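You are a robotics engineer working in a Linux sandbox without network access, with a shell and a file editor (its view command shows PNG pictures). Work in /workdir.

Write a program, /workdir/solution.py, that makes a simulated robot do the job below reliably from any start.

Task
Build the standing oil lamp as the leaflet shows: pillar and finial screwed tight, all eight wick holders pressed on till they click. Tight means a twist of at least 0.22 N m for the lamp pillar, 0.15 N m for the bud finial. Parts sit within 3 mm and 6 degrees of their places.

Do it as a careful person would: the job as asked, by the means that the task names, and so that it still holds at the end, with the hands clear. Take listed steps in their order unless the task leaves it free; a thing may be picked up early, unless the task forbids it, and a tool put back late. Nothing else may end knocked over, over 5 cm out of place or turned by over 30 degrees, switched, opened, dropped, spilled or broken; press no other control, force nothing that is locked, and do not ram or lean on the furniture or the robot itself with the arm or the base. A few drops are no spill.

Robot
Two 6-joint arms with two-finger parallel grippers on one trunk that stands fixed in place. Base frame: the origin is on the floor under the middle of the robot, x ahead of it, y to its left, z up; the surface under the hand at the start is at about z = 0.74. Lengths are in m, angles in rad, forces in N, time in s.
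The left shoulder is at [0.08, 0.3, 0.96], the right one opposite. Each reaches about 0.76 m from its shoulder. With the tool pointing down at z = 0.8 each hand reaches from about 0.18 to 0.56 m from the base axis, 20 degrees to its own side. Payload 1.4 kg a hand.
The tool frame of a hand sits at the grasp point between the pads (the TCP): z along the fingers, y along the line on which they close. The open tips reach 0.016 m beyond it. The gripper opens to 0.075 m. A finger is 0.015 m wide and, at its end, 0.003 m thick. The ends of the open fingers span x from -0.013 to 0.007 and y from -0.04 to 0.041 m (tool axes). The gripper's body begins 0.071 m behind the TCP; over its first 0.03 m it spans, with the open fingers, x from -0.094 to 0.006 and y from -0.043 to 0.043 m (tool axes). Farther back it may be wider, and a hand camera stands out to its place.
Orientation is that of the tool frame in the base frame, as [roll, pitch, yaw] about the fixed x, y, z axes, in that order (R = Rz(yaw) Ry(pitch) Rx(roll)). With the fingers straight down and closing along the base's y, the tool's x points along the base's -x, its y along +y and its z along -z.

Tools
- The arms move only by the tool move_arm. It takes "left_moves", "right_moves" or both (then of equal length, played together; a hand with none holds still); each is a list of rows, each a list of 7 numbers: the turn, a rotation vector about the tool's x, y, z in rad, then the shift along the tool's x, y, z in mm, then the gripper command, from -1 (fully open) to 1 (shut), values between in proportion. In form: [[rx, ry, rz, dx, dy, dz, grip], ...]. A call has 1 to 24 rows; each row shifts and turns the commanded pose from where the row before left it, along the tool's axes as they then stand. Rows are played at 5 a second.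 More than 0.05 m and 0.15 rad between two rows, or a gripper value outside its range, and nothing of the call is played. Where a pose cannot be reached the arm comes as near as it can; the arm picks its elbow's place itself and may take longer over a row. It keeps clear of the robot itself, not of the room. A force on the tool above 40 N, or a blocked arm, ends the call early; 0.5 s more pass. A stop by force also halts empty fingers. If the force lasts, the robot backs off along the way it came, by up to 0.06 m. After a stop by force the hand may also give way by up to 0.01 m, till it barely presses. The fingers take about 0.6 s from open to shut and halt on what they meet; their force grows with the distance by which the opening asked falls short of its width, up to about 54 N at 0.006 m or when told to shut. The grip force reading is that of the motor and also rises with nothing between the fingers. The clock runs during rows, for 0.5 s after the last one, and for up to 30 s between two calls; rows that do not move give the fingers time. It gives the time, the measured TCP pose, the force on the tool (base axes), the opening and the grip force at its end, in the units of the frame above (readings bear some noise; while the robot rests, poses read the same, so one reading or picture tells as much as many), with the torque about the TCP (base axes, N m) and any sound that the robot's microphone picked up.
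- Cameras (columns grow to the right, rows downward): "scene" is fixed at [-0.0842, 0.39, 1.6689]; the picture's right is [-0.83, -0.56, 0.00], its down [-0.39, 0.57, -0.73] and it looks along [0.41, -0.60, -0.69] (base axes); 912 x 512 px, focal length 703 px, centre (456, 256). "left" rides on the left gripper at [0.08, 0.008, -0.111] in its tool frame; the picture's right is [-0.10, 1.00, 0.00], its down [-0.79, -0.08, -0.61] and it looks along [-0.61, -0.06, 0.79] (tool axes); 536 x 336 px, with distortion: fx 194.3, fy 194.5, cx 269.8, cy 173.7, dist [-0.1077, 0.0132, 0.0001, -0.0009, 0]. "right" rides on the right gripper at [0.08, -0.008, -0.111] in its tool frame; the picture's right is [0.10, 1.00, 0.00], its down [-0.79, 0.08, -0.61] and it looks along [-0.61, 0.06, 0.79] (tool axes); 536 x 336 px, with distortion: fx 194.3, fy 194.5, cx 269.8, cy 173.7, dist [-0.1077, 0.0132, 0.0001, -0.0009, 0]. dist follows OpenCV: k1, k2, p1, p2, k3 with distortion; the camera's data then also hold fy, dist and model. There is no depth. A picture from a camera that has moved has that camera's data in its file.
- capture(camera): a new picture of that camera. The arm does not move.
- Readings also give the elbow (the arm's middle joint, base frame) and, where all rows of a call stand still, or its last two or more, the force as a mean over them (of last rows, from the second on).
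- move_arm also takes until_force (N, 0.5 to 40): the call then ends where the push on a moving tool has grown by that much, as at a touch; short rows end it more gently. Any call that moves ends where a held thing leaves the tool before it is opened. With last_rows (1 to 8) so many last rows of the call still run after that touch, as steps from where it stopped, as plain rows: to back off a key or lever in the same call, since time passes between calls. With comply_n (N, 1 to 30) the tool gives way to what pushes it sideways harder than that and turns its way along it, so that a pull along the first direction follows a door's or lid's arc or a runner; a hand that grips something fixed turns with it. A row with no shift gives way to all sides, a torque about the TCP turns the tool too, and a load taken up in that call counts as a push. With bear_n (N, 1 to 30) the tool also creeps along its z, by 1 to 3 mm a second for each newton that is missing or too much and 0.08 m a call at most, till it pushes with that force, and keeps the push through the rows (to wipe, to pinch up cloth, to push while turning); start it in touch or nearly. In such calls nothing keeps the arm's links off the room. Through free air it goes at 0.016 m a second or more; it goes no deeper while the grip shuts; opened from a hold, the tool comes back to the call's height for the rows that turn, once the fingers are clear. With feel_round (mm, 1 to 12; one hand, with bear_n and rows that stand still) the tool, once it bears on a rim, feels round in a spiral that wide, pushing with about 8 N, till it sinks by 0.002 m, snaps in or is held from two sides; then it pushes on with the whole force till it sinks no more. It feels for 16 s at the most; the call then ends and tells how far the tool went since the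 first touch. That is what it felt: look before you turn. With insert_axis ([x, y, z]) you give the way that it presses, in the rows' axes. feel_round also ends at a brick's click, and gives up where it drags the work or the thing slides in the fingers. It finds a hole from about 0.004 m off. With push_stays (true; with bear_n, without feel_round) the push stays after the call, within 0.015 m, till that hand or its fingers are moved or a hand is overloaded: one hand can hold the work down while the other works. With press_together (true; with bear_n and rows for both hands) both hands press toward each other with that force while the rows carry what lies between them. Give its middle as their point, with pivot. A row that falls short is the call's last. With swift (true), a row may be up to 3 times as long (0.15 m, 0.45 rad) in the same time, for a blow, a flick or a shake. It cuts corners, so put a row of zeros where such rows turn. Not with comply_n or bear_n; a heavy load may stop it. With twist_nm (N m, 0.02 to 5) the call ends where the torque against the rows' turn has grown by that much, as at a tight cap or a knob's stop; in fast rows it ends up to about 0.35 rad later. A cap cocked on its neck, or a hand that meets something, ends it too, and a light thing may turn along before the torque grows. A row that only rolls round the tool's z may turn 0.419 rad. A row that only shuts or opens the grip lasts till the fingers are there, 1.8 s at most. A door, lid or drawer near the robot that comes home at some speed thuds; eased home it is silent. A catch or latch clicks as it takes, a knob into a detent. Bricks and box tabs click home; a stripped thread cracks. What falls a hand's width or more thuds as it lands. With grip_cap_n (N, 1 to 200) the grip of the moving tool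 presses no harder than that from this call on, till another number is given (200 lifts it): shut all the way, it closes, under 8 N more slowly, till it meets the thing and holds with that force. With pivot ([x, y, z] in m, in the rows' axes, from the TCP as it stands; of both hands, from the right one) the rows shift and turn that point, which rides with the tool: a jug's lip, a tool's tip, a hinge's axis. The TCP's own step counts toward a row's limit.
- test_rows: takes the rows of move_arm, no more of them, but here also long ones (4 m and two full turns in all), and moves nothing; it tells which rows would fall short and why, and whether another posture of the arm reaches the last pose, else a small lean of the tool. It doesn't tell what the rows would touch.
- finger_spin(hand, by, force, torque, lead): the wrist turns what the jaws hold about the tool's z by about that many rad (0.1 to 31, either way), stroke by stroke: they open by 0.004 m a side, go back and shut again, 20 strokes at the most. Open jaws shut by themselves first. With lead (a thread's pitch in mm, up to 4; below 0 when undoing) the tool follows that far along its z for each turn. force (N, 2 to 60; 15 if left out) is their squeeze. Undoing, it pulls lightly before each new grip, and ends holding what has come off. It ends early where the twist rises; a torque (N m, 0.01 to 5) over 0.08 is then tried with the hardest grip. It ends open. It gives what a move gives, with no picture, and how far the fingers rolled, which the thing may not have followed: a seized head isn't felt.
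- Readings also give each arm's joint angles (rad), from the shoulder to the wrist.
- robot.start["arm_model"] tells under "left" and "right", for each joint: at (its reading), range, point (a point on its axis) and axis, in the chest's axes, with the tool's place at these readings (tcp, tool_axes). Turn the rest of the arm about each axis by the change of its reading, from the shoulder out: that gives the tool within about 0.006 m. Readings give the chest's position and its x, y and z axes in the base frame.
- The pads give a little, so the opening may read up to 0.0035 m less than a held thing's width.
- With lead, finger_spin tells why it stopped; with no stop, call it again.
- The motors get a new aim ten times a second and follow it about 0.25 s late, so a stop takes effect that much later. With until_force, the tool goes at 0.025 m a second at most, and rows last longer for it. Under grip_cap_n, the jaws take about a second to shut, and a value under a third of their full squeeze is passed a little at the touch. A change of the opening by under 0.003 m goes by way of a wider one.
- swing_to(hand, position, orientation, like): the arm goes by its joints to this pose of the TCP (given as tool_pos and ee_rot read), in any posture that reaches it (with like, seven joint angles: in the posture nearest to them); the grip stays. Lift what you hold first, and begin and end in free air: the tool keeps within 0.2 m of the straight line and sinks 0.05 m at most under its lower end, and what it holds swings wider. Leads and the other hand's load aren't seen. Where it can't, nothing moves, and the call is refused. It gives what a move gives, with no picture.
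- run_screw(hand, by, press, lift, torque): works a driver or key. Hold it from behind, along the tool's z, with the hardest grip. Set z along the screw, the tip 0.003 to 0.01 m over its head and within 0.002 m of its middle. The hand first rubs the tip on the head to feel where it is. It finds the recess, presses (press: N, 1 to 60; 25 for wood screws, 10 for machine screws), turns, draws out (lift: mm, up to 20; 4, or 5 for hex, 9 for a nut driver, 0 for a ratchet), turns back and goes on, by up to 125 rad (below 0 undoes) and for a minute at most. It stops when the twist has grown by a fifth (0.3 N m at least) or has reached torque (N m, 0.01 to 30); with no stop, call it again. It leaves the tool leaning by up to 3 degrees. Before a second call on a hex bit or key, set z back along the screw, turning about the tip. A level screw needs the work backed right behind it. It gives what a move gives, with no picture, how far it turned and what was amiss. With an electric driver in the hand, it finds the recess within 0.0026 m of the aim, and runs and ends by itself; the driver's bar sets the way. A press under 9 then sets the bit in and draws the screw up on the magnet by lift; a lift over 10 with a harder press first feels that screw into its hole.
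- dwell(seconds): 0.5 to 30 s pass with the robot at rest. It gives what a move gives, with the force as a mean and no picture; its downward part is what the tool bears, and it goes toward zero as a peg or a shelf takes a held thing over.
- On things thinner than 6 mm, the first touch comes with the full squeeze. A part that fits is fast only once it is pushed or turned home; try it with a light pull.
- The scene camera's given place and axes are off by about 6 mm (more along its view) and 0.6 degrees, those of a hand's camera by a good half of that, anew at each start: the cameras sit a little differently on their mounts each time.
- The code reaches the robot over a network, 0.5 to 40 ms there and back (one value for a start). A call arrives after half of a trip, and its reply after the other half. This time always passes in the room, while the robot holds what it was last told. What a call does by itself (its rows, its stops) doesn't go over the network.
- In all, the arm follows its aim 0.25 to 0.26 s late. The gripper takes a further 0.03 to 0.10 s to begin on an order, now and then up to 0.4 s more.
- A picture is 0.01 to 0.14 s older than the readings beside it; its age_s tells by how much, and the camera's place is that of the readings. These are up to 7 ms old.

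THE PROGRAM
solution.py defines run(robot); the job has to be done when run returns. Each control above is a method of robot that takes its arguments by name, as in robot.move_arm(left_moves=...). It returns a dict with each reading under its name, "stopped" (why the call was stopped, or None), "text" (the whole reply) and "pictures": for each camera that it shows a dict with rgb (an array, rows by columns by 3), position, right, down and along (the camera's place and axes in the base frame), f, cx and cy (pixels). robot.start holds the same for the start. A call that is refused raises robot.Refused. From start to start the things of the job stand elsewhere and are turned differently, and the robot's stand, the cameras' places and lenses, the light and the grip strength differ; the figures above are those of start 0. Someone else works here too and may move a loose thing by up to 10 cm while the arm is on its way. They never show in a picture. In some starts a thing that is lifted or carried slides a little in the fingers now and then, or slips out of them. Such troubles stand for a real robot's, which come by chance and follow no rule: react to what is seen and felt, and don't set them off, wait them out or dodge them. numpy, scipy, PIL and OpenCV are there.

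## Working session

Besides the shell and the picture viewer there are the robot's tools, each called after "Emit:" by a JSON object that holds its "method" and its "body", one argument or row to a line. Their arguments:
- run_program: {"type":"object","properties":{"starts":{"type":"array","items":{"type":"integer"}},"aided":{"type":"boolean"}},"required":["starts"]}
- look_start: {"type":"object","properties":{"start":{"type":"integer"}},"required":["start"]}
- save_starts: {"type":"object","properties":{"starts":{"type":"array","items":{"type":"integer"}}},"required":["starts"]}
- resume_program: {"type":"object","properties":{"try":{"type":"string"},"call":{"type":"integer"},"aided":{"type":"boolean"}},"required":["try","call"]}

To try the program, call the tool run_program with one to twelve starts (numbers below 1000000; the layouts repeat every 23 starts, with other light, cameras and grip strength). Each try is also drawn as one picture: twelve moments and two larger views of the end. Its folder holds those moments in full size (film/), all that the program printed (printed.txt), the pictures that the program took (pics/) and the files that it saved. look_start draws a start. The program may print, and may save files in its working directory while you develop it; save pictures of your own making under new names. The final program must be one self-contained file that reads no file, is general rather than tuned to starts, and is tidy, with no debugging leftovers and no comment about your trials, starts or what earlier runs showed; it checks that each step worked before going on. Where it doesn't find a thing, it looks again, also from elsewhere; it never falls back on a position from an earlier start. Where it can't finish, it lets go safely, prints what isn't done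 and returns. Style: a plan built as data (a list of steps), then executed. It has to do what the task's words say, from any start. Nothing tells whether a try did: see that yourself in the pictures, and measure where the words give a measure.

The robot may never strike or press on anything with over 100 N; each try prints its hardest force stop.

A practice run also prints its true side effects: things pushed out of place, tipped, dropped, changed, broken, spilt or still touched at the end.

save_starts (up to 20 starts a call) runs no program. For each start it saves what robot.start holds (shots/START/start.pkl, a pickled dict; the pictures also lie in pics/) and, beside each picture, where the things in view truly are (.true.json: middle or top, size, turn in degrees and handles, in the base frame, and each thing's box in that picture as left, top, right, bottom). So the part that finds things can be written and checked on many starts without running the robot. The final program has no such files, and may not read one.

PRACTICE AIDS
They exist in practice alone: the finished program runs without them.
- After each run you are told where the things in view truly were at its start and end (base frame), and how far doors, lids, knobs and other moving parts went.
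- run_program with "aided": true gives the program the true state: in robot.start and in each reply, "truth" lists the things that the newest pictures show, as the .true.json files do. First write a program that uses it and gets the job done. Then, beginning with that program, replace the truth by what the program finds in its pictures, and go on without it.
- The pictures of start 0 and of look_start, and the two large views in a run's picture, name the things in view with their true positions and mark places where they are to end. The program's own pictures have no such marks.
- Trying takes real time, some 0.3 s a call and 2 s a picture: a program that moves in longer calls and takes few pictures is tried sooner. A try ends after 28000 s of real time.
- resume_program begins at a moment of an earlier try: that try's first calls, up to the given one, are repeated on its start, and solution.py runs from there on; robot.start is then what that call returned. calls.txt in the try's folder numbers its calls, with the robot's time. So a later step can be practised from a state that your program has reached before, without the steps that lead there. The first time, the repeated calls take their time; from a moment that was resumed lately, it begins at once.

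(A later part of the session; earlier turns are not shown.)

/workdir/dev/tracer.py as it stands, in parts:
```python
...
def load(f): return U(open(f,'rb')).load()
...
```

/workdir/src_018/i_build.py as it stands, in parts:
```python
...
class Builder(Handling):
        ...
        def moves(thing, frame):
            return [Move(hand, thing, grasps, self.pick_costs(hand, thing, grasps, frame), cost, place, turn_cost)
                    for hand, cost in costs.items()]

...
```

```bash
cd /workdir; cat src/g_plan.py src/h_scene.py dev/tracer.py
```

```text
from f_find import *
from scipy.sparse.csgraph import dijkstra


# ---------------------------------------------------------------- choosing grasps and ways

class Space:
    """What one arm can do among given obstacles, with a given opening and load."""

    FREE = 0.02

    def __init__(self, model, points, gap, load=None):
        self.model, self.points, self.gap, self.load = model, points, gap, load

    def room(self, q):
        room = np.where(self.model.margin(q) > DEG, own_clearance(self.model, q, self.gap), -1.0)
        free = room > -0.01
        room[free] = np.minimum(room[free], clearance(self.model, q[free], self.gap, self.points, self.load))
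        return room

    def room_at(self, tools):
        q, margin = self.model.postures(tools)
        return np.where(margin > DEG, self.room(q), -1.0)

    def cost(self, tools, lifts, close=np.zeros((0, 3))):
        """How awkward tool poses are, with the lifts from them; inf where they cannot be done.

        The points in close are known better than the rest and may be passed more closely.
        """
        flat = tools.reshape(-1, 4, 4)
        postures = [self.model.postures(raised(flat, lift)) for lift in lifts]
        margin = np.min([margin for _, margin in postures], 0)
        cost = np.where(margin > 1.5 * DEG, 3 * np.exp(-np.maximum(margin, 0) / (6 * DEG)), np.inf)
        checks = [(lambda q: own_clearance(self.model, q, self.gap), 2 * MM, 2 * MM),
                  (lambda q: clearance(self.model, q, self.gap, close), 0.3 * MM, 1.5 * MM),
                  (lambda q: clearance(self.model, q, self.gap, self.points), 1 * MM, 4 * MM)]
        for check, least, scale in checks:
            room = np.full(len(flat), np.inf)
            for q, _ in postures:
                alive = np.isfinite(cost) & (room > least)
                room[alive] = np.minimum(room[alive], check(q[alive]))
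            cost += np.where(room > least, 4 * np.exp((least - np.maximum(room, least)) / scale), np.inf)
        return cost.reshape(tools.shape[:-2])

    def way_out(self, tool):
        """Poses on a way from this one into free air, in a few straight legs."""
        way, distances = [tool], np.arange(0, 0.16, 0.008)
        while len(way) < 4 and self.room_at(way[-1][None])[0] < self.FREE:
            tool, ends = way[-1], []
            back, inward = -tool[:3, 2], unit((self.model.base - tool[:3, 3]) * (1, 1, 0))
            for direction in (UP + back, UP, back, UP + inward, 0.3 * UP + inward, UP - inward):
                for swing in (0, 3, 7):
                    line = np.array([shifted(turn_about(tool[:3, 3], np.cross(UP, inward) * swing * distance) @ tool,
                                             unit(direction) * distance) for distance in distances])
                    room = self.room_at(line)
                    worst = np.minimum.accumulate(np.minimum(room, 0.005))
                    worth = np.minimum(room, self.FREE + 0.002) - (0.04 + 0.01 * swing) * distances + 6 * (worst - worst[0])
                    ends.append((worth.max(), worth.argmax(), line[worth.argmax()]))
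                    if worth.max() > self.FREE - 0.003:
                        break
            _, steps, end = max(ends, key=lambda end: end[0])
            if not steps:
                break
            way.append(end)
        return way

    def line(self, first, last, step):
        """Postures between two, so that no corner of the hand goes further than a step."""
        corners = apply_each(self.model.forward(np.linspace(first, last, 4))[0], hand_corners(self.gap))
        return np.linspace(first, last, int(length(np.diff(corners, axis=0)).sum(0).max() / step) + 2)

    def route(self, start, goal):
        """The postures at the corners of a free way, and the least room on it. None if there is no way."""
        tools = self.model.tools(np.linspace(start, goal, 5))[0]
        index, inward, up = grid(range(5), (-0.12, -0.05, 0, 0.05, 0.12, 0.2, 0.3), (0, 0.04, 0.09, 0.15, 0.24))
        shifts = unit((self.model.base - tools[index, :3, 3]) * (1, 1, 0)) * inward[:, None] + np.outer(up, UP)
        vias = np.clip(self.model.postures(shifted(tools[index], shifts))[0], *self.model.limits.T + [[0.07], [-0.07]])
        vias, ends = vias[self.model.margin(vias) > 3 * DEG], np.array([start, goal])
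        room = self.room(np.vstack([ends, vias]))
        for wanted in (self.FREE - 0.003, 0.009, 0.004):
            usable = np.r_[True, True, room[2:] > wanted + 0.003]
            nodes, needs = np.vstack([ends, vias])[usable], np.minimum(room[usable] - 0.001, wanted)
            places = self.model.forward(nodes)[0][:, :3, 3]
            costs = length(places[:, None] - places) + 0.05 * length(nodes[:, None] - nodes) + 0.03
            checked = {}
            while len(checked) < 400:
                total, before = dijkstra(costs, indices=0, return_predecessors=True)
                if not np.isfinite(total[1]):
                    break
                path = [1]
                while path[0]:
                    path.insert(0, before[path[0]])
                for a, b in zip(path, path[1:]):
                    if (a, b) not in checked:
                        checked[a, b] = self.room(self.line(nodes[a], nodes[b], 0.012)).min()
                    if checked[a, b] < min(needs[a], needs[b]):
                        costs[a, b] = costs[b, a] = np.inf
                        break
                else:
                    return nodes[path], [checked[edge] for edge in zip(path, path[1:])]
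        return None


class Grasps:
    """The ways to hold a part: tool poses in its frame, by kind (rows) and by turn about its axis (columns)."""

    SPINS = np.arange(0, 360, 12) * DEG

    def __init__(self, shape, upright=True, grip=None):
        height, self.width = grip or (shape.grip_height, shape.grip_width)
        if upright:
            heights = (height, 0.09, 0.112) if shape is PILLAR and not grip else (height,)
            firm = grid(heights, np.arange(-25, 81, 5), [0.009])
            stretched = grid(heights[-1] + np.array([0.004, 0.008]), np.arange(48, 63, 2), (0.009, 0.012))
            self.height, tilt, depth = np.hstack([firm, stretched])
            self.firm = np.arange(len(tilt)) < len(firm[0])
            self.cost = ((tilt - 20) / 40) ** 2 + 20 * (self.height - height) + 3 * ~self.firm + 200 * (depth - 0.009)
        else:
            height, self.width = (0.021, 0.0236) if shape is PILLAR else (min(height, shape.height / 2), self.width)
            self.height, tilt, depth = grid([height], np.arange(-180, 180, 5), (0.009, 0.012, 0.0145))
            self.firm, self.cost = np.zeros(len(tilt), bool), 200 * (depth - 0.009)
        self.tilt = tilt * DEG
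        kinds = tool_turns(0 * tilt, self.tilt)
        self.kinds = shifted(kinds, np.outer(self.height, UP) - kinds[:, :3, 2] * depth[:, None])
        lean = (tilt - np.clip(tilt, -25, 45)) * DEG * (not upright)
        self.leans = shifted(turns(1, lean), np.outer(abs(np.sin(lean)) * shape.base_radius, UP))
        tips_at = np.arctan2(shape.base_radius, 0.4 * min(shape.height, 0.07))
        self.lean_cost = np.where(abs(lean) < 0.8 * tips_at, 5 * (lean / tips_at) ** 2, np.inf)

    def tools(self, frame, leaning=False):
        """Tool poses on a part at a pose. Leaning, a part that lay is set down on its rim as nearly upright as may be."""
        return frame @ turns(2, self.SPINS) @ (self.leans @ self.kinds if leaning else self.kinds)[:, None]
from g_plan import *


# ---------------------------------------------------------------- keeping track of the work

class Scene:
    """The hands, the bench and the parts, as last seen."""

    PARKED = np.array([-50, -25, 115, 70, 90, 0]) * DEG
    # bearing toward the other arm, reach, height, yaw and tilt of the tool
    TOUR = np.array([(-10, 0.22, 0.98, 50, 5), (-45, 0.24, 0.99, 20, 22), (-35, 0.26, 0.93, -35, 8),
                     (-15, 0.29, 1.02, 0, 30), (0, 0.29, 0.93, -55, 12), (15, 0.22, 0.99, -20, 18),
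                     (25, 0.32, 0.95, 40, 25), (50, 0.33, 0.98, 0, 32), (42, 0.30, 1.0, -45, 20),
                     (30, 0.30, 0.93, 0, -8)])

    def __init__(self, robot):
        self.hands = [Hand(robot, side) for side in ("right", "left")]
        self.map, self.bench, self.tours = TableMap(), None, 0
        self.lamp, self.loose, self.strays = [], [], []
        self.unused = [*SHAPES, *[HOLDER] * 7]

    def others(self, *without):
        return [thing for thing in self.lamp + self.loose + self.strays if thing not in without]

    def space(self, hand, gap=None, without=()):
        """The room that a hand has while the other one is parked."""
        other = self.hands[self.hands[0] is hand].model
        tool, skeleton = other.tools(self.PARKED)
        limbs = np.linspace(np.vstack([other.base - 0.08 * UP, skeleton[:-1]]), skeleton, 8).reshape(-1, 1, 3)
        clouds = [apply(tool, hand_corners(Hand.OPEN)), (limbs + grid_of(0.04, 0.04)).reshape(-1, 3)]
        clouds += [thing.points for thing in self.others(*without)] + ([self.bench.points] if self.bench else [])
        return Space(hand.model, np.vstack(clouds), gap or hand.gap, hand.load)

    def travel(self, hand, tool):
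        self.park(self.hands[self.hands[0] is hand])
        hand.travel(self.space(hand), tool)

    def park(self, hand):
        if abs(hand.q - self.PARKED).max() > 8 * DEG:
            hand.travel(self.space(hand), hand.model.tools(self.PARKED)[0])

    def look(self, hand):
        view = hand.picture()
        if self.bench:
            self.map.register(view)
            hand.slack, hand.offset = view.slack, np.eye(4)
        if hand.load:
            hand.load.frame = view.tool @ hand.load.in_hand
        return view

    def tour(self):
        """Views of the whole table, each time from somewhat different places."""
        views, change = [], (0, 1, -1)[self.tours % 3] * np.array([8, 0.03, -0.02, 10, 4])
        bearing, reach, height, yaw, tilt = (self.TOUR + change).T
        self.tours += 1
        for hand in self.hands:
            model = hand.model
            places = model.base * (1, 1, 0) + apply_each(turns(2, model.mirror * bearing * DEG),
                                                         np.c_[reach, 0 * reach, height][:, None])[:, 0]
            tools = shifted(tool_turns(model.mirror * (bearing + yaw) * DEG, tilt * DEG), places)
            for tool in tools[self.space(hand, Hand.OPEN).room_at(tools) > Space.FREE]:
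                self.travel(hand, tool)
                hand.open_to(Hand.OPEN)
                views.append(self.look(hand))
            self.park(hand)
            views.append(self.look(hand))
        return views

    def survey(self):
        """Find the lamp and all parts that are not yet on it."""
        for hand in self.hands:
            self.park(hand)
        for _ in range(3):
            views = self.tour()
            if not self.bench:
                if self.map.calibrate(views) < 300:
                    continue
                self.bench = Bench(views)
            finder = Finder(self.bench, views)
            if self.lamp:
                self.follow_lamp(finder)
            self.loose, self.strays = finder.find(self.unused)
            if len(self.loose) == len(self.unused):
                break
        if not self.bench:
            raise Trouble("the table cannot be made out")

    def follow_lamp(self, finder):
        chosen = finder.best_views(self.lamp[0].middle)
        for reach in (0.1, 0.03, 0.008):
            shifts = grid_of(reach, reach / 5)
            gain = sum(finder.score(part.shape, part.frame, chosen, shifts)[0] for part in self.lamp)
            for part in self.lamp:
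                part.frame = shifted(part.frame, shifts[gain.argmax()])
        self.fit_lamp([finder.views[k] for k in chosen[:4]], 5 * MM)
        for part in self.lamp:
            finder.explain(part)

    def viewpoints(self, hand, point, radius):
        """Two poses from which a place is seen well, from directions far apart."""
        spin, tilt, distance = grid(np.arange(-90, 91, 15), np.arange(-15, 56, 10), (0.06, 0.1, 0.15, 0.21))
        tools = tool_turns(heading(point - hand.model.base) + spin * DEG, tilt * DEG)
        ahead = np.c_[np.full(len(spin), 0.012 + 0.55 * radius), 0 * spin, distance + 0.3 * radius]
        tools = shifted(tools, point - apply_each(tools, ahead[:, None])[:, 0])
        space = self.space(hand)
        free = hand.model.postures(tools)[1] > 6 * DEG
        free[free] = space.room_at(tools[free]) > Space.FREE + 0.002
        tools = tools[free]
        if not len(tools):
            raise Trouble("no place to look from")
        eyes = (tools @ hand.model.mount)[:, :3, 3]
        blockers = thin(space.points[length(space.points - point) > radius + 0.012], 0.01)
        cost = length(eyes - point) + 0.2 * (segment_distance(blockers, point, eyes[:, None]).min(1) < 0.012)
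        ways = unit(eyes - point)
        apart = np.minimum(np.arccos(np.clip(ways @ ways.T, -1, 1)), 45 * DEG)
        q = hand.model.postures(tools)[0]
        effort = length(q - q[:, None]) + 0.3 * length(q - hand.q)[:, None]
        pair = np.unravel_index(np.argmin(cost + cost[:, None] - 0.25 * apart + 0.03 * effort), apart.shape)
        return tools[list(pair)]

    def examine(self, hand, point, radius):
        views = []
        for tool in self.viewpoints(hand, point, radius):
            self.travel(hand, tool)
            views.append(self.look(hand))
        return views

    def inspect(self, hand, thing):
        """Look closely at a loose thing and at what stands round it. Returns the views."""
        views = self.examine(hand, thing.middle, thing.shape.radius)
        self.fit_loose(thing, views, (5 * MM, 5 * MM, 0.3 * MM), search=True)
        finder = Finder(self.bench, views)
        near = [other for other in self.others() if length(other.position - thing.position) < 0.15]
        if finder.shows(thing) < 0.4 or min(map(finder.shows, near)) < -0.5:
            raise Trouble("things are not where they were")
        for other in self.others():
            finder.explain(other)
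        if any(radius > 5 * MM and length(point - thing.position) < 0.15 for radius, point in finder.spots()):
            raise Trouble("something stands where nothing stood")
        return views

    def fit_loose(self, thing, views, shift, search=False):
        beaks = thing.shape.beaks
        starts = spins(thing, range(0, 360 // beaks, 8) if beaks and search else [0])
        return fit([thing], views, 0.1 * UP * (beaks > 0 or not thing.upright), shift, self.others(thing), starts,
                   6 if search else 4)

    def fit_held(self, hand, view):
        """Refit a held part. The picture does not tell how far off it is; if it has slid, it did so up or down."""
        thing, across = hand.load, view.tool[:3, 1]
        thing.frame = view.tool @ thing.in_hand
        before, ray = thing.middle, unit(thing.middle - view.eye)
        flat = np.eye(3) - np.outer(ray, ray)
        turn = np.column_stack([0.3 * across, 0.15 * np.cross(across, UP), 3 * (thing.shape.beaks > 0) * thing.frame[:3, 2]]) * DEG
        slides = np.r_[0, 4 * MM, -np.arange(4 * MM, max(thing.shape.height - thing.shape.grip_height, 0.013), 4 * MM)]
        share = fit([thing], [view], turn, 0.3 * MM * flat, starts=[pose(UP * slide) for slide in slides], reach=5)
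        moved = flat @ (thing.middle - before)
        slide = moved[2] / flat[2, 2]
        slide -= np.clip(slide, *np.array([-1.3, 1.3]) * MM / np.sqrt(flat[2, 2]))
        thing.frame = shifted(thing.frame, before + moved + slide * ray[2] * ray - thing.middle)
        turn[:, 0] *= 12
        swung = Thing(thing.shape, thing.frame)
        swings = [turn_about(apply(view.tool, 0.009 * UP), across * angle * DEG) for angle in (0, -7, 7, -14, 14)]
        better = fit([swung], [view], turn, 0.3 * MM * flat, starts=swings, reach=5)
        if better > share + (0.03 if thing.shape.radius > 0.04 or abs(slide) > 2 * MM else 0.15):
            thing.frame, share = swung.frame, better
        thing.in_hand = inverse(view.tool) @ thing.frame
        return share

    def part(self, shape):
        return next(part for part in self.lamp if part.shape is shape)

    def on_dish(self, dish):
        """A dish on the lamp with the holders on it."""
        return [dish] + [part for part in self.lamp if part.shape is HOLDER
                         and abs(part.position[2] - dish.position[2]) < 0.01]

    def fit_lamp(self, views, doubt=2 * MM, held=()):
        """Refit the lamp's place and the turn of its dishes, and fit each view to the lamp in return."""
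        others = [*self.loose, *held]
        share = fit(self.lamp, views, (0, 0, 0), (doubt, doubt, 0), others, reach=5)
        self.fit_dishes(views, others)
        for view in views:
            seen = [Thing(part.shape, part.frame) for part in self.lamp]
            fit(seen, [view], (0.15 * DEG, 0.15 * DEG, 0), np.full(3, 0.3 * MM), others, reach=3)
            view.offset = self.lamp[0].frame @ inverse(seen[0].frame)
        return share

    def fit_dishes(self, views, others):
        for dish in (part for part in self.lamp if part.shape.beaks):
            group, yaw = self.on_dish(dish), dish.yaw
            seen = [Thing(part.shape, part.frame) for part in group]
            fit(seen, views, 0.1 * UP, np.full(3, MM), others + [part for part in self.lamp if part not in group],
                spins(dish, sorted(range(-15, 16, 3), key=abs)))
            for part in group:
                part.frame = turn_about(dish.position, UP * (seen[0].yaw - yaw)) @ part.frame
"""Development wrapper: logs, checkpoints, overlays."""
import sys,pickle,time,os,io,traceback,functools
sys.path.insert(0,'/workdir/src')
import i_build as B
from i_build import *
import f_find,h_scene,d_hand
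np.set_printoptions(precision=1,suppress=True,linewidth=200)
LOG=None; R=None; DEPTH=[0]; T0=time.time()
def log(*a):
    if LOG: print('%4d %4.0f'%(R.n,time.time()-T0),' '*DEPTH[0]+' '.join(str(x) for x in a),file=LOG,flush=True)
def fmt(x):
    if isinstance(x,Thing): return '%s@%s/%.0f'%(x.shape.name[:6],np.round(x.position*1e3,1),x.yaw/DEG)
    if isinstance(x,Shape): return x.name[:6]
    if isinstance(x,Hand): return x.side[0].upper()
    if isinstance(x,Move): return 'Move(%s %s c%.1f tilt%.0f)'%(fmt(x.hand),fmt(x.thing),x.cost,np.arccos(-x.grasp[2,2])/DEG)
    if isinstance(x,np.ndarray) and x.shape==(4,4): return 'T%s/t%.0f'%(np.round(x[:3,3]*1e3,1),np.arccos(min(1,abs(x[2,2])))/DEG)
    if isinstance(x,(float,np.floating)): return '%.4g'%x
    if isinstance(x,View): return 'v%s'%getattr(x,'n','?')
    if isinstance(x,(list,tuple)): return '['+' '.join(fmt(y) for y in x[:4])+(' ..' if len(x)>4 else '')+']'
    if isinstance(x,np.ndarray): return str(np.round(x,3)) if x.size<5 else 'arr'
    if isinstance(x,(bool,int,str,type(None))): return str(x)
    return '.'
def wrap_(cls,name,before=True,extra=None):
    f=getattr(cls,name)
    @functools.wraps(f)
    def g(self,*a,**k):
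        head='%s(%s)'%(name,' '.join(map(fmt,a)))
        if before: log(head)
        DEPTH[0]+=1
        try: r=f(self,*a,**k)
        finally: DEPTH[0]-=1
        if extra or not before: log(head if not before else '/'+name,'->',fmt(r),extra(self,r,*a) if extra else '')
        return r
    setattr(cls,name,g)
class Robot:
    def __init__(s,r,n=0): s.r,s.start,s.n,s.truth,s.Refused=r,r.start,n,r.start.get('truth'),r.Refused; s.M=open('moves.txt','w')
    def __getattr__(s,k):
        f=getattr(s.r,k)
        def g(**a):
            s.n+=1; r=f(**a); s.truth=r.get('truth',s.truth)
            if k=='move_arm':
                side=next(iter(a))[:-6]
                print(s.n,side[0],len(a[side+'_moves']),np.array(r[side+'_tool_pos'])*1e3,'F',r[side+'_wrist_force'],'T',r[side+'_wrist_torque'],'g%.1f'%(1e3*r[side+'_finger_gap']),r['stopped'] or '',r.get('heard',''),file=s.M,flush=True)
                if r['stopped'] or r.get('heard'): log('!!',r['stopped'],r.get('heard'))
            return r
        return g
def overlay(view,things,name):
    im=cv2.resize(np.uint8(view.rgb[...,::-1]),None,fx=2,fy=2,interpolation=cv2.INTER_CUBIC)
    for t in things:
        if not view.inside(view.project(t.points)).any(): continue
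        p=view.project(apply(t.frame,t.shape.outline(view,t.frame)[0]))
        for u,v in np.int32(p*2+1): im[min(v,671),min(u,1071)]=(255,0,255) if t.in_hand is None else (0,0,255)
    cv2.imwrite(name,im,[cv2.IMWRITE_JPEG_QUALITY,88])
class P(pickle.Pickler):
    def persistent_id(s,o): return o.name if isinstance(o,Shape) else 'robot' if isinstance(o,Robot) else None
class U(pickle.Unpickler):
    def persistent_load(s,i): return R if i=='robot' else next(x for x in SHAPES if x.name==i)
def save(o,f):
    with open(f,'wb') as h: P(h).dump(o)
def load(f): return U(open(f,'rb')).load()
def small(v):
    w=View.__new__(View); w.__dict__={k:x for k,x in v.__dict__.items() if k not in('edges','hand')}; w.rgb=np.uint8(v.rgb); return w
def instrument():
    for n in 'survey inspect pick put_down fetch turn_dish let_go release start_thread follow_lamp'.split(): wrap_(Builder,n)
    for n in 'next_move stroke beak_offset'.split(): wrap_(Builder,n,False)
    wrap_(Builder,'check_seat',True,lambda s,r,*a:fmt(getattr(s,'checked',None)))
    wrap_(Hand,'travel',False,lambda s,r,sp,t:'miss %s'%(s.miss(t)/np.repeat((DEG,MM),3)))
    wrap_(Hand,'settle',False,lambda s,r,t,*a:'miss %s'%(s.miss(t)/np.repeat((DEG,MM),3)))
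    wrap_(Hand,'lower',False,lambda s,r,t,*a:'miss %s F%s %s'%(s.miss(t)/np.repeat((DEG,MM),3),s.reply[s.side+'_wrist_force'],s.sounds))
    wrap_(Hand,'shut',False,lambda s,r:'gap %.1f'%(s.gap*1e3))
    pic=Hand.picture
    def picture(s):
        v=pic(s); v.n=R.n; return v
    Hand.picture=picture
    wrap_(Builder,'look',False,lambda s,v,h:'m%s slack%s'%(getattr(v,'matches',None),v.slack/DEG*10))
    F=f_find.fit
    def fit_(things,views,*a,**k):
        old=things[0].frame; m=things[0].middle; r=F(things,views,*a,**k)
        if len(things)==1 or things[0].shape.beaks or a[0][0]==0: log('fit',fmt(things[0]),len(things),fmt(views),'share %.2f'%r,'d',(things[0].middle-m)*1e3,'r',rotvec(things[0].frame@inverse(old))/DEG); return r
    h_scene.fit=B.fit=fit_
    def shot(name):
        f=getattr(Builder,name)
        def g(s,*a,**k):
            pre=[(t.shape,t.frame,t.in_hand) for t in s.others()+[h.load for h in s.hands if h.load]]
            r=f(s,*a,**k); views=[x for x in a if isinstance(x,(View,list))][0]; views=views if isinstance(views,list) else [views]
            things=s.others()+[h.load for h in s.hands if h.load]
            for v in views:
                overlay(v,things,'ov/%d.jpg'%v.n); save((small(v),pre,[(t.shape,t.frame,t.in_hand) for t in things],R.truth),'ov/%d.pkl'%v.n)
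            return r
        setattr(Builder,name,g)
    for n in('fit_loose','fit_held','fit_lamp'): shot(n)
    wrap_(Builder,'look_at_lamp',False,lambda s,v,h:'off %s'%((apply(v.offset,s.lamp[-1].middle)-s.lamp[-1].middle)*1e3))
def run(robot,resume=None,last=99,attempts=1):
    global LOG,R
    LOG=open('log.txt','w'); R=Robot(robot); os.makedirs('ov',exist_ok=True); instrument(); first=0
    if resume:
        first,R.n,b=load(resume)
        for h in b.hands: h.__dict__.setdefault('offset',np.eye(4))
    else: b=Builder(R)
    for k,(name,action,*args) in enumerate(PLAN[:last]):
        if k<first: continue
        if k: save((k,R.n,b),'ck%d.pkl'%k)
        log('=====',k,name); save(R.truth,'truth%d.pkl'%k)
        for attempt in range(attempts):
            try:
                if attempt: b.let_go(); b.survey()
                getattr(b,action.__name__)(*args); break
            except Trouble as e:
                log('TROUBLE',e); print(k,name,'TROUBLE',e,'call',R.n); save((k,R.n,b),'fail.pkl')
            except Exception:
                log(traceback.format_exc()); print(traceback.format_exc()[-900:]); return
        else: return
    save((last,R.n,b),'ck%d.pkl'%min(last,len(PLAN))); save(R.truth,'truth_end.pkl'); print('done',R.n,'calls %.0f s'%(time.time()-T0))
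```

```bash
cd /workdir; ls runs | tail -14; grep -n "=====" runs/018_start15/log.txt; awk '/===== 5/,/===== 6/' runs/018_start15/log.txt | grep -v "fit \|look(" | cut -c1-170 | tail -32
```

```text
015_start19
016_start0
017_start0
018_start1
018_start13
018_start15
018_start19
018_start2
018_start4
018_start7
018_start9
019_start7
019_start9
020_start0
1:   0    0 ===== 0 find the foot
55:  50  314 ===== 1 slide the drip plate on
94: 111  394 ===== 2 slide the knop on
132: 169  469 ===== 3 slide the ribbed ring on
170: 221  543 ===== 4 start the pillar
208: 270  606 ===== 5 screw the pillar tight
300: 465 1064 ===== 6 slide the five-beaked dish on
339: 530 1169 ===== 7 press holder 1 on the five-beaked dish
381: 588 1255 ===== 8 press holder 2 on the five-beaked dish
423: 646 1348 ===== 9 press holder 3 on the five-beaked dish
464: 695 1415 ===== 10 press holder 4 on the five-beaked dish
505: 743 1490 ===== 11 press holder 5 on the five-beaked dish
573: 836 1646 ===== 12 slide the baluster on
614: 898 1756 ===== 13 slide the three-beaked dish on
655: 954 1834 ===== 14 press holder 1 on the three-beaked dish
698:1009 1902 ===== 15 press holder 2 on the three-beaked dish
751:1079 2019 ===== 16 press holder 3 on the three-beaked dish
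821:1168 2216 ===== 17 bring the beaks in line
830:1173 2224 ===== 18 start the finial
873:1226 2291 ===== 19 screw the finial tight
1043:1488 2893 ===== 20 take the hands away
 362  788 look_at_lamp(R) -> v362 off [-0.2 -0.1  0.4]
 365  791 settle(T[ 488.6 -288.6  891. ]/t45 0.001) -> None miss [-0.   0.   0.1  0.1  0.3 -0.7]
 366  792 shut() -> None gap 32.9
 369  807 release(R)
 373  822 look_at_lamp(R) -> v373 off [-0.3 -0.   0.4]
 377  825 settle(T[ 488.5 -289.   890.5]/t45 0.001) -> None miss [-0.1  0.1  0.2 -0.1  0.1  0.6]
 378  828 shut() -> None gap 32.8
 381  842 release(R)
 385  854 look_at_lamp(R) -> v385 off [-0.2 -0.1  0.3]
 389  857 settle(T[ 488.5 -288.6  890. ]/t45 0.001) -> None miss [-0.3  0.1  0.1  0.3 -0.5 -0.3]
 390  860 shut() -> None gap 32.7
 395  881 release(R)
 399  900 look_at_lamp(R) -> v399 off [-0.3 -0.   0.3]
 404  903 settle(T[ 488.5 -288.5  889.5]/t45 0.001) -> None miss [ 0.4  0.1  0.2 -0.3  0.4  0.3]
 405  905 shut() -> None gap 32.8
 414  932 release(R)
 418  947 look_at_lamp(R) -> v418 off [-0.2 -0.   0.1]
 423  951 settle(T[ 488.5 -288.5  889. ]/t45 0.001) -> None miss [ 0.4  0.2  0.2 -0.3  0.3 -0.1]
 424  955 shut() -> None gap 32.8
 433  986 release(R)
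 437 1001 look_at_lamp(R) -> v437 off [-0.1  0.   0.4]
 440 1004 settle(T[ 488.6 -288.5  889. ]/t45 0.001) -> None miss [-0.1  0.   0.2 -0.3 -0.4 -0.2]
 441 1007 shut() -> None gap 32.6
 453 1039 release(R)
 457 1051 look_at_lamp(R) -> v457 off [-0.2  0.   0.5]
 458 1052 settle(T[ 488.4 -289.   889. ]/t45 0.001) -> None miss [-0.2  0.4  0.1  0.8 -0.   0.5]
 459 1054 shut() -> None gap 32.9
 461 1059 release(R)
 463 1062 check_seat(R pillar@[ 490.4 -283.   844. ]/36)
 465 1064  look_at_lamp(R) -> v465 off [-0.1 -0.   0.3]
 465 1064 /check_seat -> None [0.616 -0.0005053]
 465 1064 ===== 6 slide the five-beaked dish on
```

```bash
cd /workdir; awk '$1>=404 && $1<=463' runs/018_start15/moves.txt | sed 's/\[//g;s/\]//g' | awk '{print $1,$3,"F",$8,$9,$10,"T",$12,$13,$14,$15}' | column -c 200; echo; awk '$1>=1440 && $1<=1486' runs/018_start15/moves.txt | sed 's/\[//g;s/\]//g' | awk '{print $1,$3,"F",$8,$9,$10,"T",$12,$13,$14,$15}' | column -c 200; grep "stroke" runs/018_start15/log.txt; cat runs/018_start15/printed.txt | tail -30 | cut -c1-400; ls runs/018_start15
```

```text
 270  606 stroke(pillar@[ 491.2 -280.6  849. ]/36 [0.0386 0.0344]) -> [R T[-2.  -6.1 45. ]/t45 2.513] 
1226 2291 stroke(finial@[ 490.5 -280.3  967. ]/120 [0.025 0.026]) -> [R T[-2.9 -5.  31.9]/t40 2.094] 
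done 1490 calls 2895 s
calls.txt
ck1.pkl
ck10.pkl
ck11.pkl
ck12.pkl
ck13.pkl
ck14.pkl
ck15.pkl
ck16.pkl
ck17.pkl
ck18.pkl
ck19.pkl
ck2.pkl
ck20.pkl
ck21.pkl
ck3.pkl
ck4.pkl
ck5.pkl
ck6.pkl
ck7.pkl
ck8.pkl
ck9.pkl
film
film.png
log.txt
moves.txt
ov
pics
printed.txt
solution.py
truth0.pkl
truth1.pkl
truth10.pkl
truth11.pkl
truth12.pkl
truth13.pkl
truth14.pkl
truth15.pkl
truth16.pkl
truth17.pkl
truth18.pkl
truth19.pkl
truth2.pkl
truth20.pkl
truth3.pkl
truth4.pkl
truth5.pkl
truth6.pkl
truth7.pkl
truth8.pkl
truth9.pkl
truth_end.pklbash: column: command not found
bash: column: command not found
```

```bash
cd /workdir; cat > dev/mv.sh <<'EOF'
#!/bin/bash
# usage: mv.sh RUN first last  -> compact moves
awk -v a=$2 -v b=$3 '$1>=a && $1<=b' runs/$1/moves.txt | sed 's/\[//g;s/\]//g;s/,//g' | awk '{printf "%s r%s z%s F %s %s %s T %s %s %s %s%s", $1,$3,$6,$8,$9,$10,$12,$13,$14,$15,(NR%2?" | ":"\n")}'; echo
EOF
chmod +x dev/mv.sh; dev/mv.sh 018_start15 423 461; dev/mv.sh 018_start15 1452 1485
```

```text
423 r2 z889.3 F -3.7 1.3 -0.5 T -0.04 -0.05 -0.02 g40.3 | 424 r3 z889.8 F -4.2 1.3 -0.4 T -0.02 -0.13 -0.03 g32.8
425 r4 z889.2 F -1.3 0.1 0.5 T -0.23 -0.39 0.11 g32.8 | 426 r3 z888.8 F -0.3 -1.4 0.9 T -0.24 -0.26 0.09 g32.8
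427 r3 z888.4 F -1.6 -0.1 3.3 T -0.31 -0.15 0.06 g32.8 | 428 r3 z888.6 F 0.6 0.2 0.9 T -0.28 -0.08 0.12 g32.8
429 r3 z888.6 F -0.2 1.5 0.2 T -0.27 0.15 0.09 g32.8 | 430 r3 z888.5 F -1.7 0.1 0.2 T -0.16 0.2 0.07 g32.8
431 r3 z888.7 F -0.1 1.2 0.8 T -0.31 0.36 0.11 g32.8 | 432 r3 z889.5 F -0.4 -0.9 -0.1 T -0.21 0.49 0.08 g32.8
433 r3 z889.7 F 2.7 0.8 -0.1 T -0.03 0.54 0.08 g32.8 | 434 r2 z890.1 F 6.3 2.5 1.6 T -0.11 0.46 -0.04 g32.5
435 r2 z889.8 F -0.7 0.4 -0.4 T 0.0 0.0 0.0 g40.5 | 436 r20 z890.3 F -3.5 1.7 0.3 T 0.02 0.01 0.0 g40.5
438 r2 z889.5 F -1.8 1.2 0.3 T 0.04 0.02 0.02 g40.5 | 439 r2 z889.5 F -1.6 1.5 -0.2 T 0.02 0.0 -0.02 g40.5
440 r2 z889. F -0.3 -0.6 0.8 T 0.04 -0.01 -0.05 g40.5 | 441 r3 z888.8 F 4.4 -1.4 3.8 T -0.02 0.29 0.06 g32.6
442 r4 z888.3 F 0.3 -0.5 0.4 T -0.06 -0.35 0.06 g32.6 | 443 r3 z888.1 F 1.6 0.1 -0.8 T -0.2 -0.35 0.08 g32.6
444 r3 z887.7 F 0.7 -0.2 1.1 T -0.2 -0.24 0.13 g32.6 | 445 r3 z887.7 F 1.0 0.1 -0.1 T -0.19 -0.12 0.07 g32.6
446 r3 z888.1 F 3.2 -0.2 -7.9 T -0.28 0.11 0.08 g32.6 | 447 r3 z887.8 F -0.3 1.2 -2.7 T -0.41 0.18 0.11 g32.6
448 r3 z887.9 F -2.0 1.3 0.2 T -0.38 0.27 0.09 g32.6 | 449 r3 z888.8 F 0.3 -0.7 0.2 T -0.21 0.4 0.24 g32.6
450 r2 z889. F 2.1 -0.7 -0.6 T -0.1 0.33 0.3 g32.6 | 451 r2 z888.9 F -1.2 -1.2 -0.1 T 0.07 0.2 0.36 g32.6
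452 r2 z889. F -1.5 -1.3 -0.2 T 0.01 0.25 0.38 g32.6 | 453 r2 z889.2 F 0.0 0.4 1.0 T 0.05 0.3 0.32 g32.6
454 r2 z889.5 F 6.7 4.2 1.0 T -0.22 0.52 -0.1 g32.6 | 455 r2 z888.9 F 0.2 0.0 -2.1 T -0.04 0.0 0.04 g40.6
456 r20 z888.9 F -3.1 1.2 -0.5 T 0.03 -0.02 -0.03 g40.6 | 458 r2 z888.3 F -3.5 1.6 0.4 T 0.01 -0.02 -0.02 g40.6
459 r3 z888.6 F 1.9 0.1 2.6 T 0.05 0.15 -0.01 g32.9 | 460 r4 z888.1 F 3.2 -0.8 -1.5 T -0.18 -0.31 0.56 g32.8
461 r2 z887.9 F 3.8 -1.1 -1.2 T 0.06 0.0 0.69 g32.5 | 
1452 r3 z994. F 1.5 0.2 3.2 T -0.24 -0.03 0.1 g24.2 | 1453 r3 z994.1 F 1.5 1.3 3.1 T -0.14 0.15 0.06 g24.2
1454 r3 z994. F -2.5 0.5 -0.9 T -0.25 0.21 0.06 g24.2 | 1455 r3 z994.2 F -1.5 0.9 0.7 T -0.24 0.32 0.1 g24.2
1456 r3 z994.6 F -0.2 -0.8 0.7 T -0.25 0.51 0.12 g24.2 | 1457 r2 z994.8 F -0.8 0.5 -0.7 T -0.23 0.5 0.09 g24.2
1458 r2 z994.9 F 1.3 0.9 1.0 T -0.13 0.25 -0.02 g24.2 | 1459 r2 z992.8 F 1.3 1.8 0.0 T 0.02 0.02 0.03 g32.5
1460 r17 z993.7 F -2.9 1.3 -2.3 T -0.03 0.0 -0.06 g32.5 | 1462 r2 z993.6 F -4.1 1.3 -1.6 T -0.01 -0.03 -0.05 g32.5
1463 r3 z993.7 F -3.6 1.3 0.2 T -0.11 -0.2 -0.03 g24.1 | 1464 r3 z993.4 F 0.7 -0.5 2.5 T -0.22 -0.27 0.02 g24.5
1465 r4 z993.5 F 2.5 -0.2 0.8 T -0.23 -0.19 0.07 g24.5 | 1466 r3 z993.6 F 1.4 1.0 1.8 T -0.36 -0.18 0.06 g24.5
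1467 r3 z993.7 F 3.3 0.3 -4.4 T -0.35 0.06 0.07 g24.5 | 1468 r3 z993.5 F -1.2 -0.1 -0.5 T -0.28 0.18 0.1 g24.5
1469 r3 z993.4 F -0.4 0.3 -1.1 T -0.39 0.38 0.08 g24.5 | 1470 r3 z993.8 F -1.0 -0.4 0.2 T -0.26 0.5 0.05 g24.5
1471 r2 z993.9 F 0.9 0.2 0.7 T -0.16 0.52 0.09 g24.5 | 1472 r2 z993.3 F 0.4 0.5 3.4 T -0.07 0.18 0.03 g24.5
1473 r2 z993.1 F 0.2 -0.8 1.0 T -0.02 -0.01 -0.01 g32.0 | 1474 r17 z991.6 F -3.6 1.3 -1.2 T -0.03 -0.03 -0.02 g32.0
1476 r2 z992.4 F -2.9 2.0 -1.5 T -0.05 0.03 -0.03 g32.0 | 1477 r2 z993.1 F -3.2 1.0 -1.4 T -0.02 -0.03 -0.05 g32.0
1478 r3 z993.8 F 2.1 -0.1 0.6 T -0.05 0.05 -0.07 g23.9 | 1479 r3 z993.6 F 2.2 0.0 0.6 T -0.18 -0.4 0.05 g23.9
1480 r4 z993.4 F 2.5 0.1 0.9 T -0.25 -0.29 0.05 g23.9 | 1481 r3 z993.6 F 2.1 -0.3 1.4 T -0.23 -0.14 0.16 g23.9
1482 r3 z993.3 F -1.1 0.2 -0.3 T -0.12 0.02 0.27 g23.9 | 1483 r2 z993.2 F -2.5 -0.7 0.0 T -0.2 -0.13 0.32 g23.9
1484 r2 z993. F -4.4 0.3 0.3 T -0.18 0.01 0.37 g23.9 | 1485 r2 z993. F 0.2 1.5 1.6 T -0.07 0.04 0.0 g23.9
```

```bash
cd /workdir; python3 - <<'EOF'
import pickle
for k in ('5','6','19','20','_end'):
    t=pickle.load(open('runs/018_start15/truth%s.pkl'%k,'rb'))
    print(k,[ {a:b for a,b in x.items() if a not in('box','size','boxes')} for x in t if any(w in str(x.get('name')) for w in ('foot','pillar','finial'))] if isinstance(t,list) else str(t)[:900])
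EOF
```

```text
5 [{'name': 'oil lamp foot', 'centre': [0.494, -0.295, 0.797], 'yaw': -90.0, 'tilt': 0, 'foot_top_z': [0.74, 0.854]}, {'name': 'lamp pillar', 'centre': [0.494, -0.295, 0.913], 'yaw': 68.0, 'tilt': 0, 'foot_top_z': [0.849, 0.977]}, {'name': 'bud finial', 'centre': [0.266, -0.294, 0.764], 'yaw': -31.0, 'tilt': 0, 'foot_top_z': [0.74, 0.788]}]
6 [{'name': 'oil lamp foot', 'centre': [0.494, -0.295, 0.797], 'yaw': -90.0, 'tilt': 0, 'foot_top_z': [0.74, 0.854]}, {'name': 'lamp pillar', 'centre': [0.494, -0.295, 0.908], 'yaw': 132.0, 'tilt': 0, 'foot_top_z': [0.844, 0.972]}, {'name': 'bud finial', 'centre': [0.266, -0.294, 0.764], 'yaw': -31.0, 'tilt': 0, 'foot_top_z': [0.74, 0.788]}]
19 [{'name': 'oil lamp foot', 'centre': [0.494, -0.295, 0.797], 'yaw': -90.0, 'tilt': 0, 'foot_top_z': [0.74, 0.854]}, {'name': 'lamp pillar', 'centre': [0.494, -0.295, 0.908], 'yaw': 132.0, 'tilt': 0, 'foot_top_z': [0.844, 0.972]}, {'name': 'bud finial', 'centre': [0.494, -0.295, 0.992], 'yaw': -1.0, 'tilt': 0, 'foot_top_z': [0.968, 1.016]}]
20 [{'name': 'oil lamp foot', 'centre': [0.493, -0.295, 0.797], 'yaw': -90.0, 'tilt': 0, 'foot_top_z': [0.74, 0.854]}, {'name': 'lamp pillar', 'centre': [0.493, -0.295, 0.908], 'yaw': 132.0, 'tilt': 0, 'foot_top_z': [0.844, 0.972]}, {'name': 'bud finial', 'centre': [0.493, -0.295, 0.986], 'yaw': 63.0, 'tilt': 0, 'foot_top_z': [0.962, 1.01]}]
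_end [{'name': 'oil lamp foot', 'centre': [0.493, -0.295, 0.797], 'yaw': -90.0, 'tilt': 0, 'foot_top_z': [0.74, 0.854]}, {'name': 'lamp pillar', 'centre': [0.493, -0.295, 0.908], 'yaw': 132.0, 'tilt': 0, 'foot_top_z': [0.844, 0.972]}, {'name': 'bud finial', 'centre': [0.493, -0.295, 0.986], 'yaw': 63.0, 'tilt': 0, 'foot_top_z': [0.962, 1.01]}]
```

View /workdir/runs/018_start15/film.png

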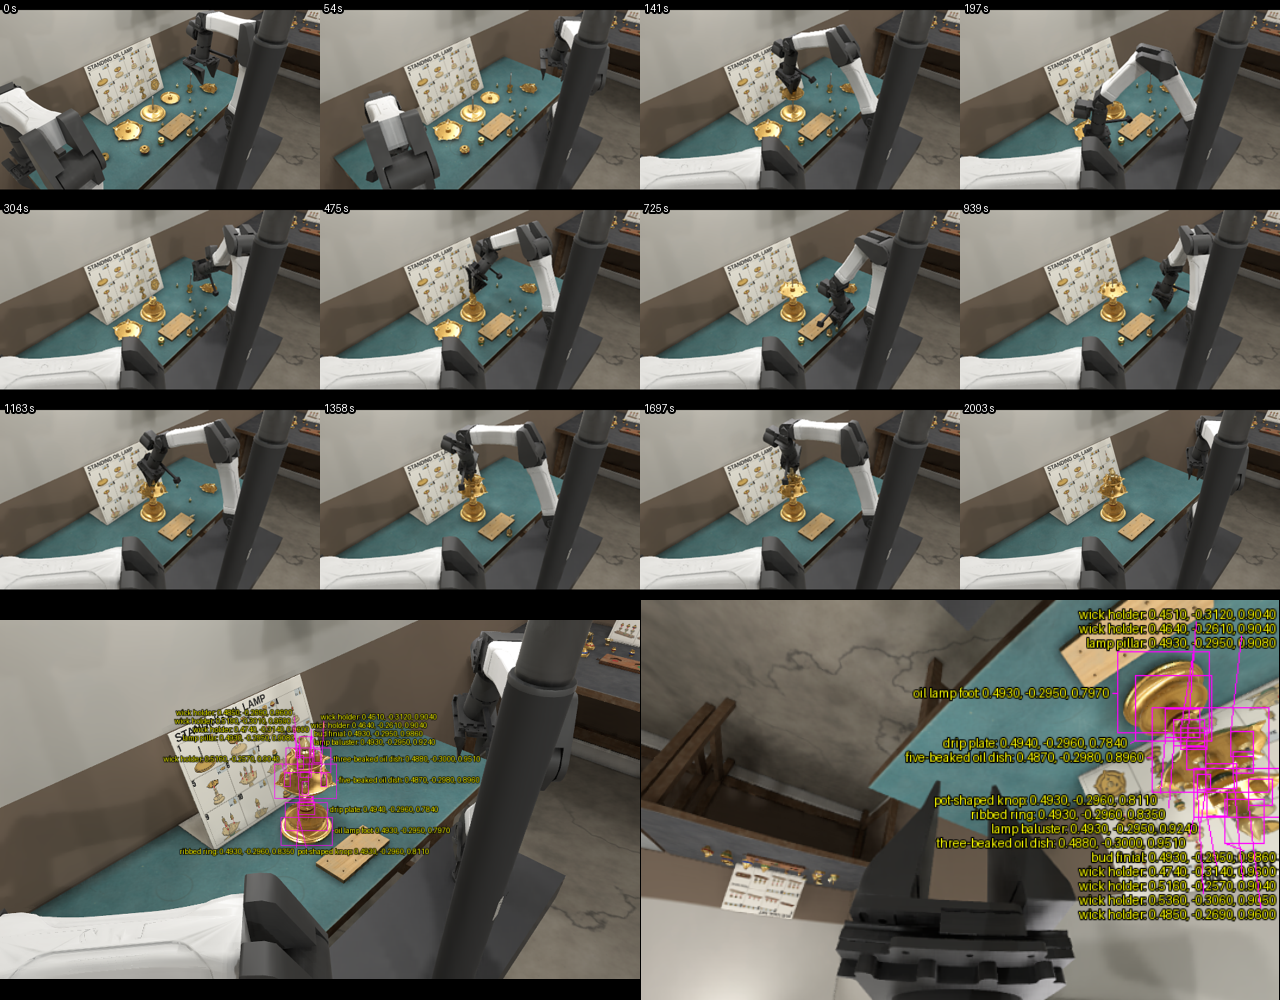

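```bash
cd /workdir; python3 - <<'EOF'
import pickle,glob
for run in ('018_start15','017_start0','016_start0'):
  for k in ('12','14','17','18','19','20','_end'):
    try: t=pickle.load(open('runs/%s/truth%s.pkl'%(run,k),'rb'))
    except Exception as e: continue
    print(run,k,[ (x['name'][:5],x['yaw'],x['tilt']) for x in t if any(w in str(x.get('name')) for w in ('beaked','baluster','finial'))])
EOF
grep -n "beak_offset" runs/01[678]_*/log.txt; cat dev/wrapper.py; grep -n "sounds" -r src dev/*.py | cut -c1-80
```

```text
018_start15 12 [('five-', -67.0, 0), ('lamp ', 146.0, 0), ('three', -2.0, 0), ('bud f', -31.0, 0)]
018_start15 14 [('five-', -67.0, 0), ('lamp ', 51.0, 0), ('three', -43.0, 0), ('bud f', -31.0, 0)]
018_start15 17 [('five-', -67.0, 0), ('lamp ', 51.0, 0), ('three', -43.0, 0), ('bud f', -31.0, 0)]
018_start15 18 [('five-', -67.0, 0), ('lamp ', 51.0, 0), ('three', -43.0, 0), ('bud f', -31.0, 0)]
018_start15 19 [('five-', -67.0, 0), ('lamp ', 51.0, 0), ('three', -43.0, 0), ('bud f', -1.0, 0)]
018_start15 20 [('five-', -67.0, 0), ('lamp ', 51.0, 0), ('three', -44.0, 0), ('bud f', 63.0, 0)]
018_start15 _end [('five-', -67.0, 0), ('lamp ', 51.0, 0), ('three', -44.0, 0), ('bud f', 63.0, 0)]
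017_start0 12 [('five-', -68.0, 0), ('lamp ', -40.0, 0), ('three', 86.0, 0), ('bud f', 163.0, 0)]
017_start0 14 [('five-', -68.0, 0), ('lamp ', -88.0, 0), ('three', 100.0, 0), ('bud f', 163.0, 0)]
017_start0 17 [('five-', -68.0, 0), ('lamp ', -87.0, 0), ('three', 103.0, 0), ('bud f', 163.0, 0)]
017_start0 18 [('five-', -68.0, 0), ('lamp ', -87.0, 0), ('three', 104.0, 0), ('bud f', 163.0, 0)]
017_start0 19 [('five-', -68.0, 0), ('lamp ', -87.0, 0), ('three', 104.0, 0), ('bud f', 97.0, 0)]
runs/017_start0/log.txt:410:1192 2218 beak_offset() -> -0.1437 
runs/017_start0/log.txt:433:1221 2262 beak_offset() -> -0.01401 
runs/018_start15/log.txt:829:1173 2224 beak_offset() -> 0.02456 
import sys
sys.path.insert(0,'/workdir/dev')
import tracer
def run(robot):
    tracer.run(robot,attempts=3)
src/i_build.py:228:                if "snap" not in hand.sounds and hand.tool[2,
src/i_build.py:230:            if height > tip - 0.8 * depth and "snap" not in h
src/i_build.py:232:            if height < tip - 0.55 * depth or "snap" in hand.
src/i_build.py:298:            if "snap" not in hand.sounds:
src/i_build.py:300:            if "snap" in hand.sounds:
dev/tracer.py:69:    wrap_(Hand,'lower',False,lambda s,r,t,*a:'miss %s F%s %s'%(grep: src/__pycache__/d_hand.cpython-313.pyc: binary file matches
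grep: src/__pycache__/i_build.cpython-313.pyc: binary file matches
```

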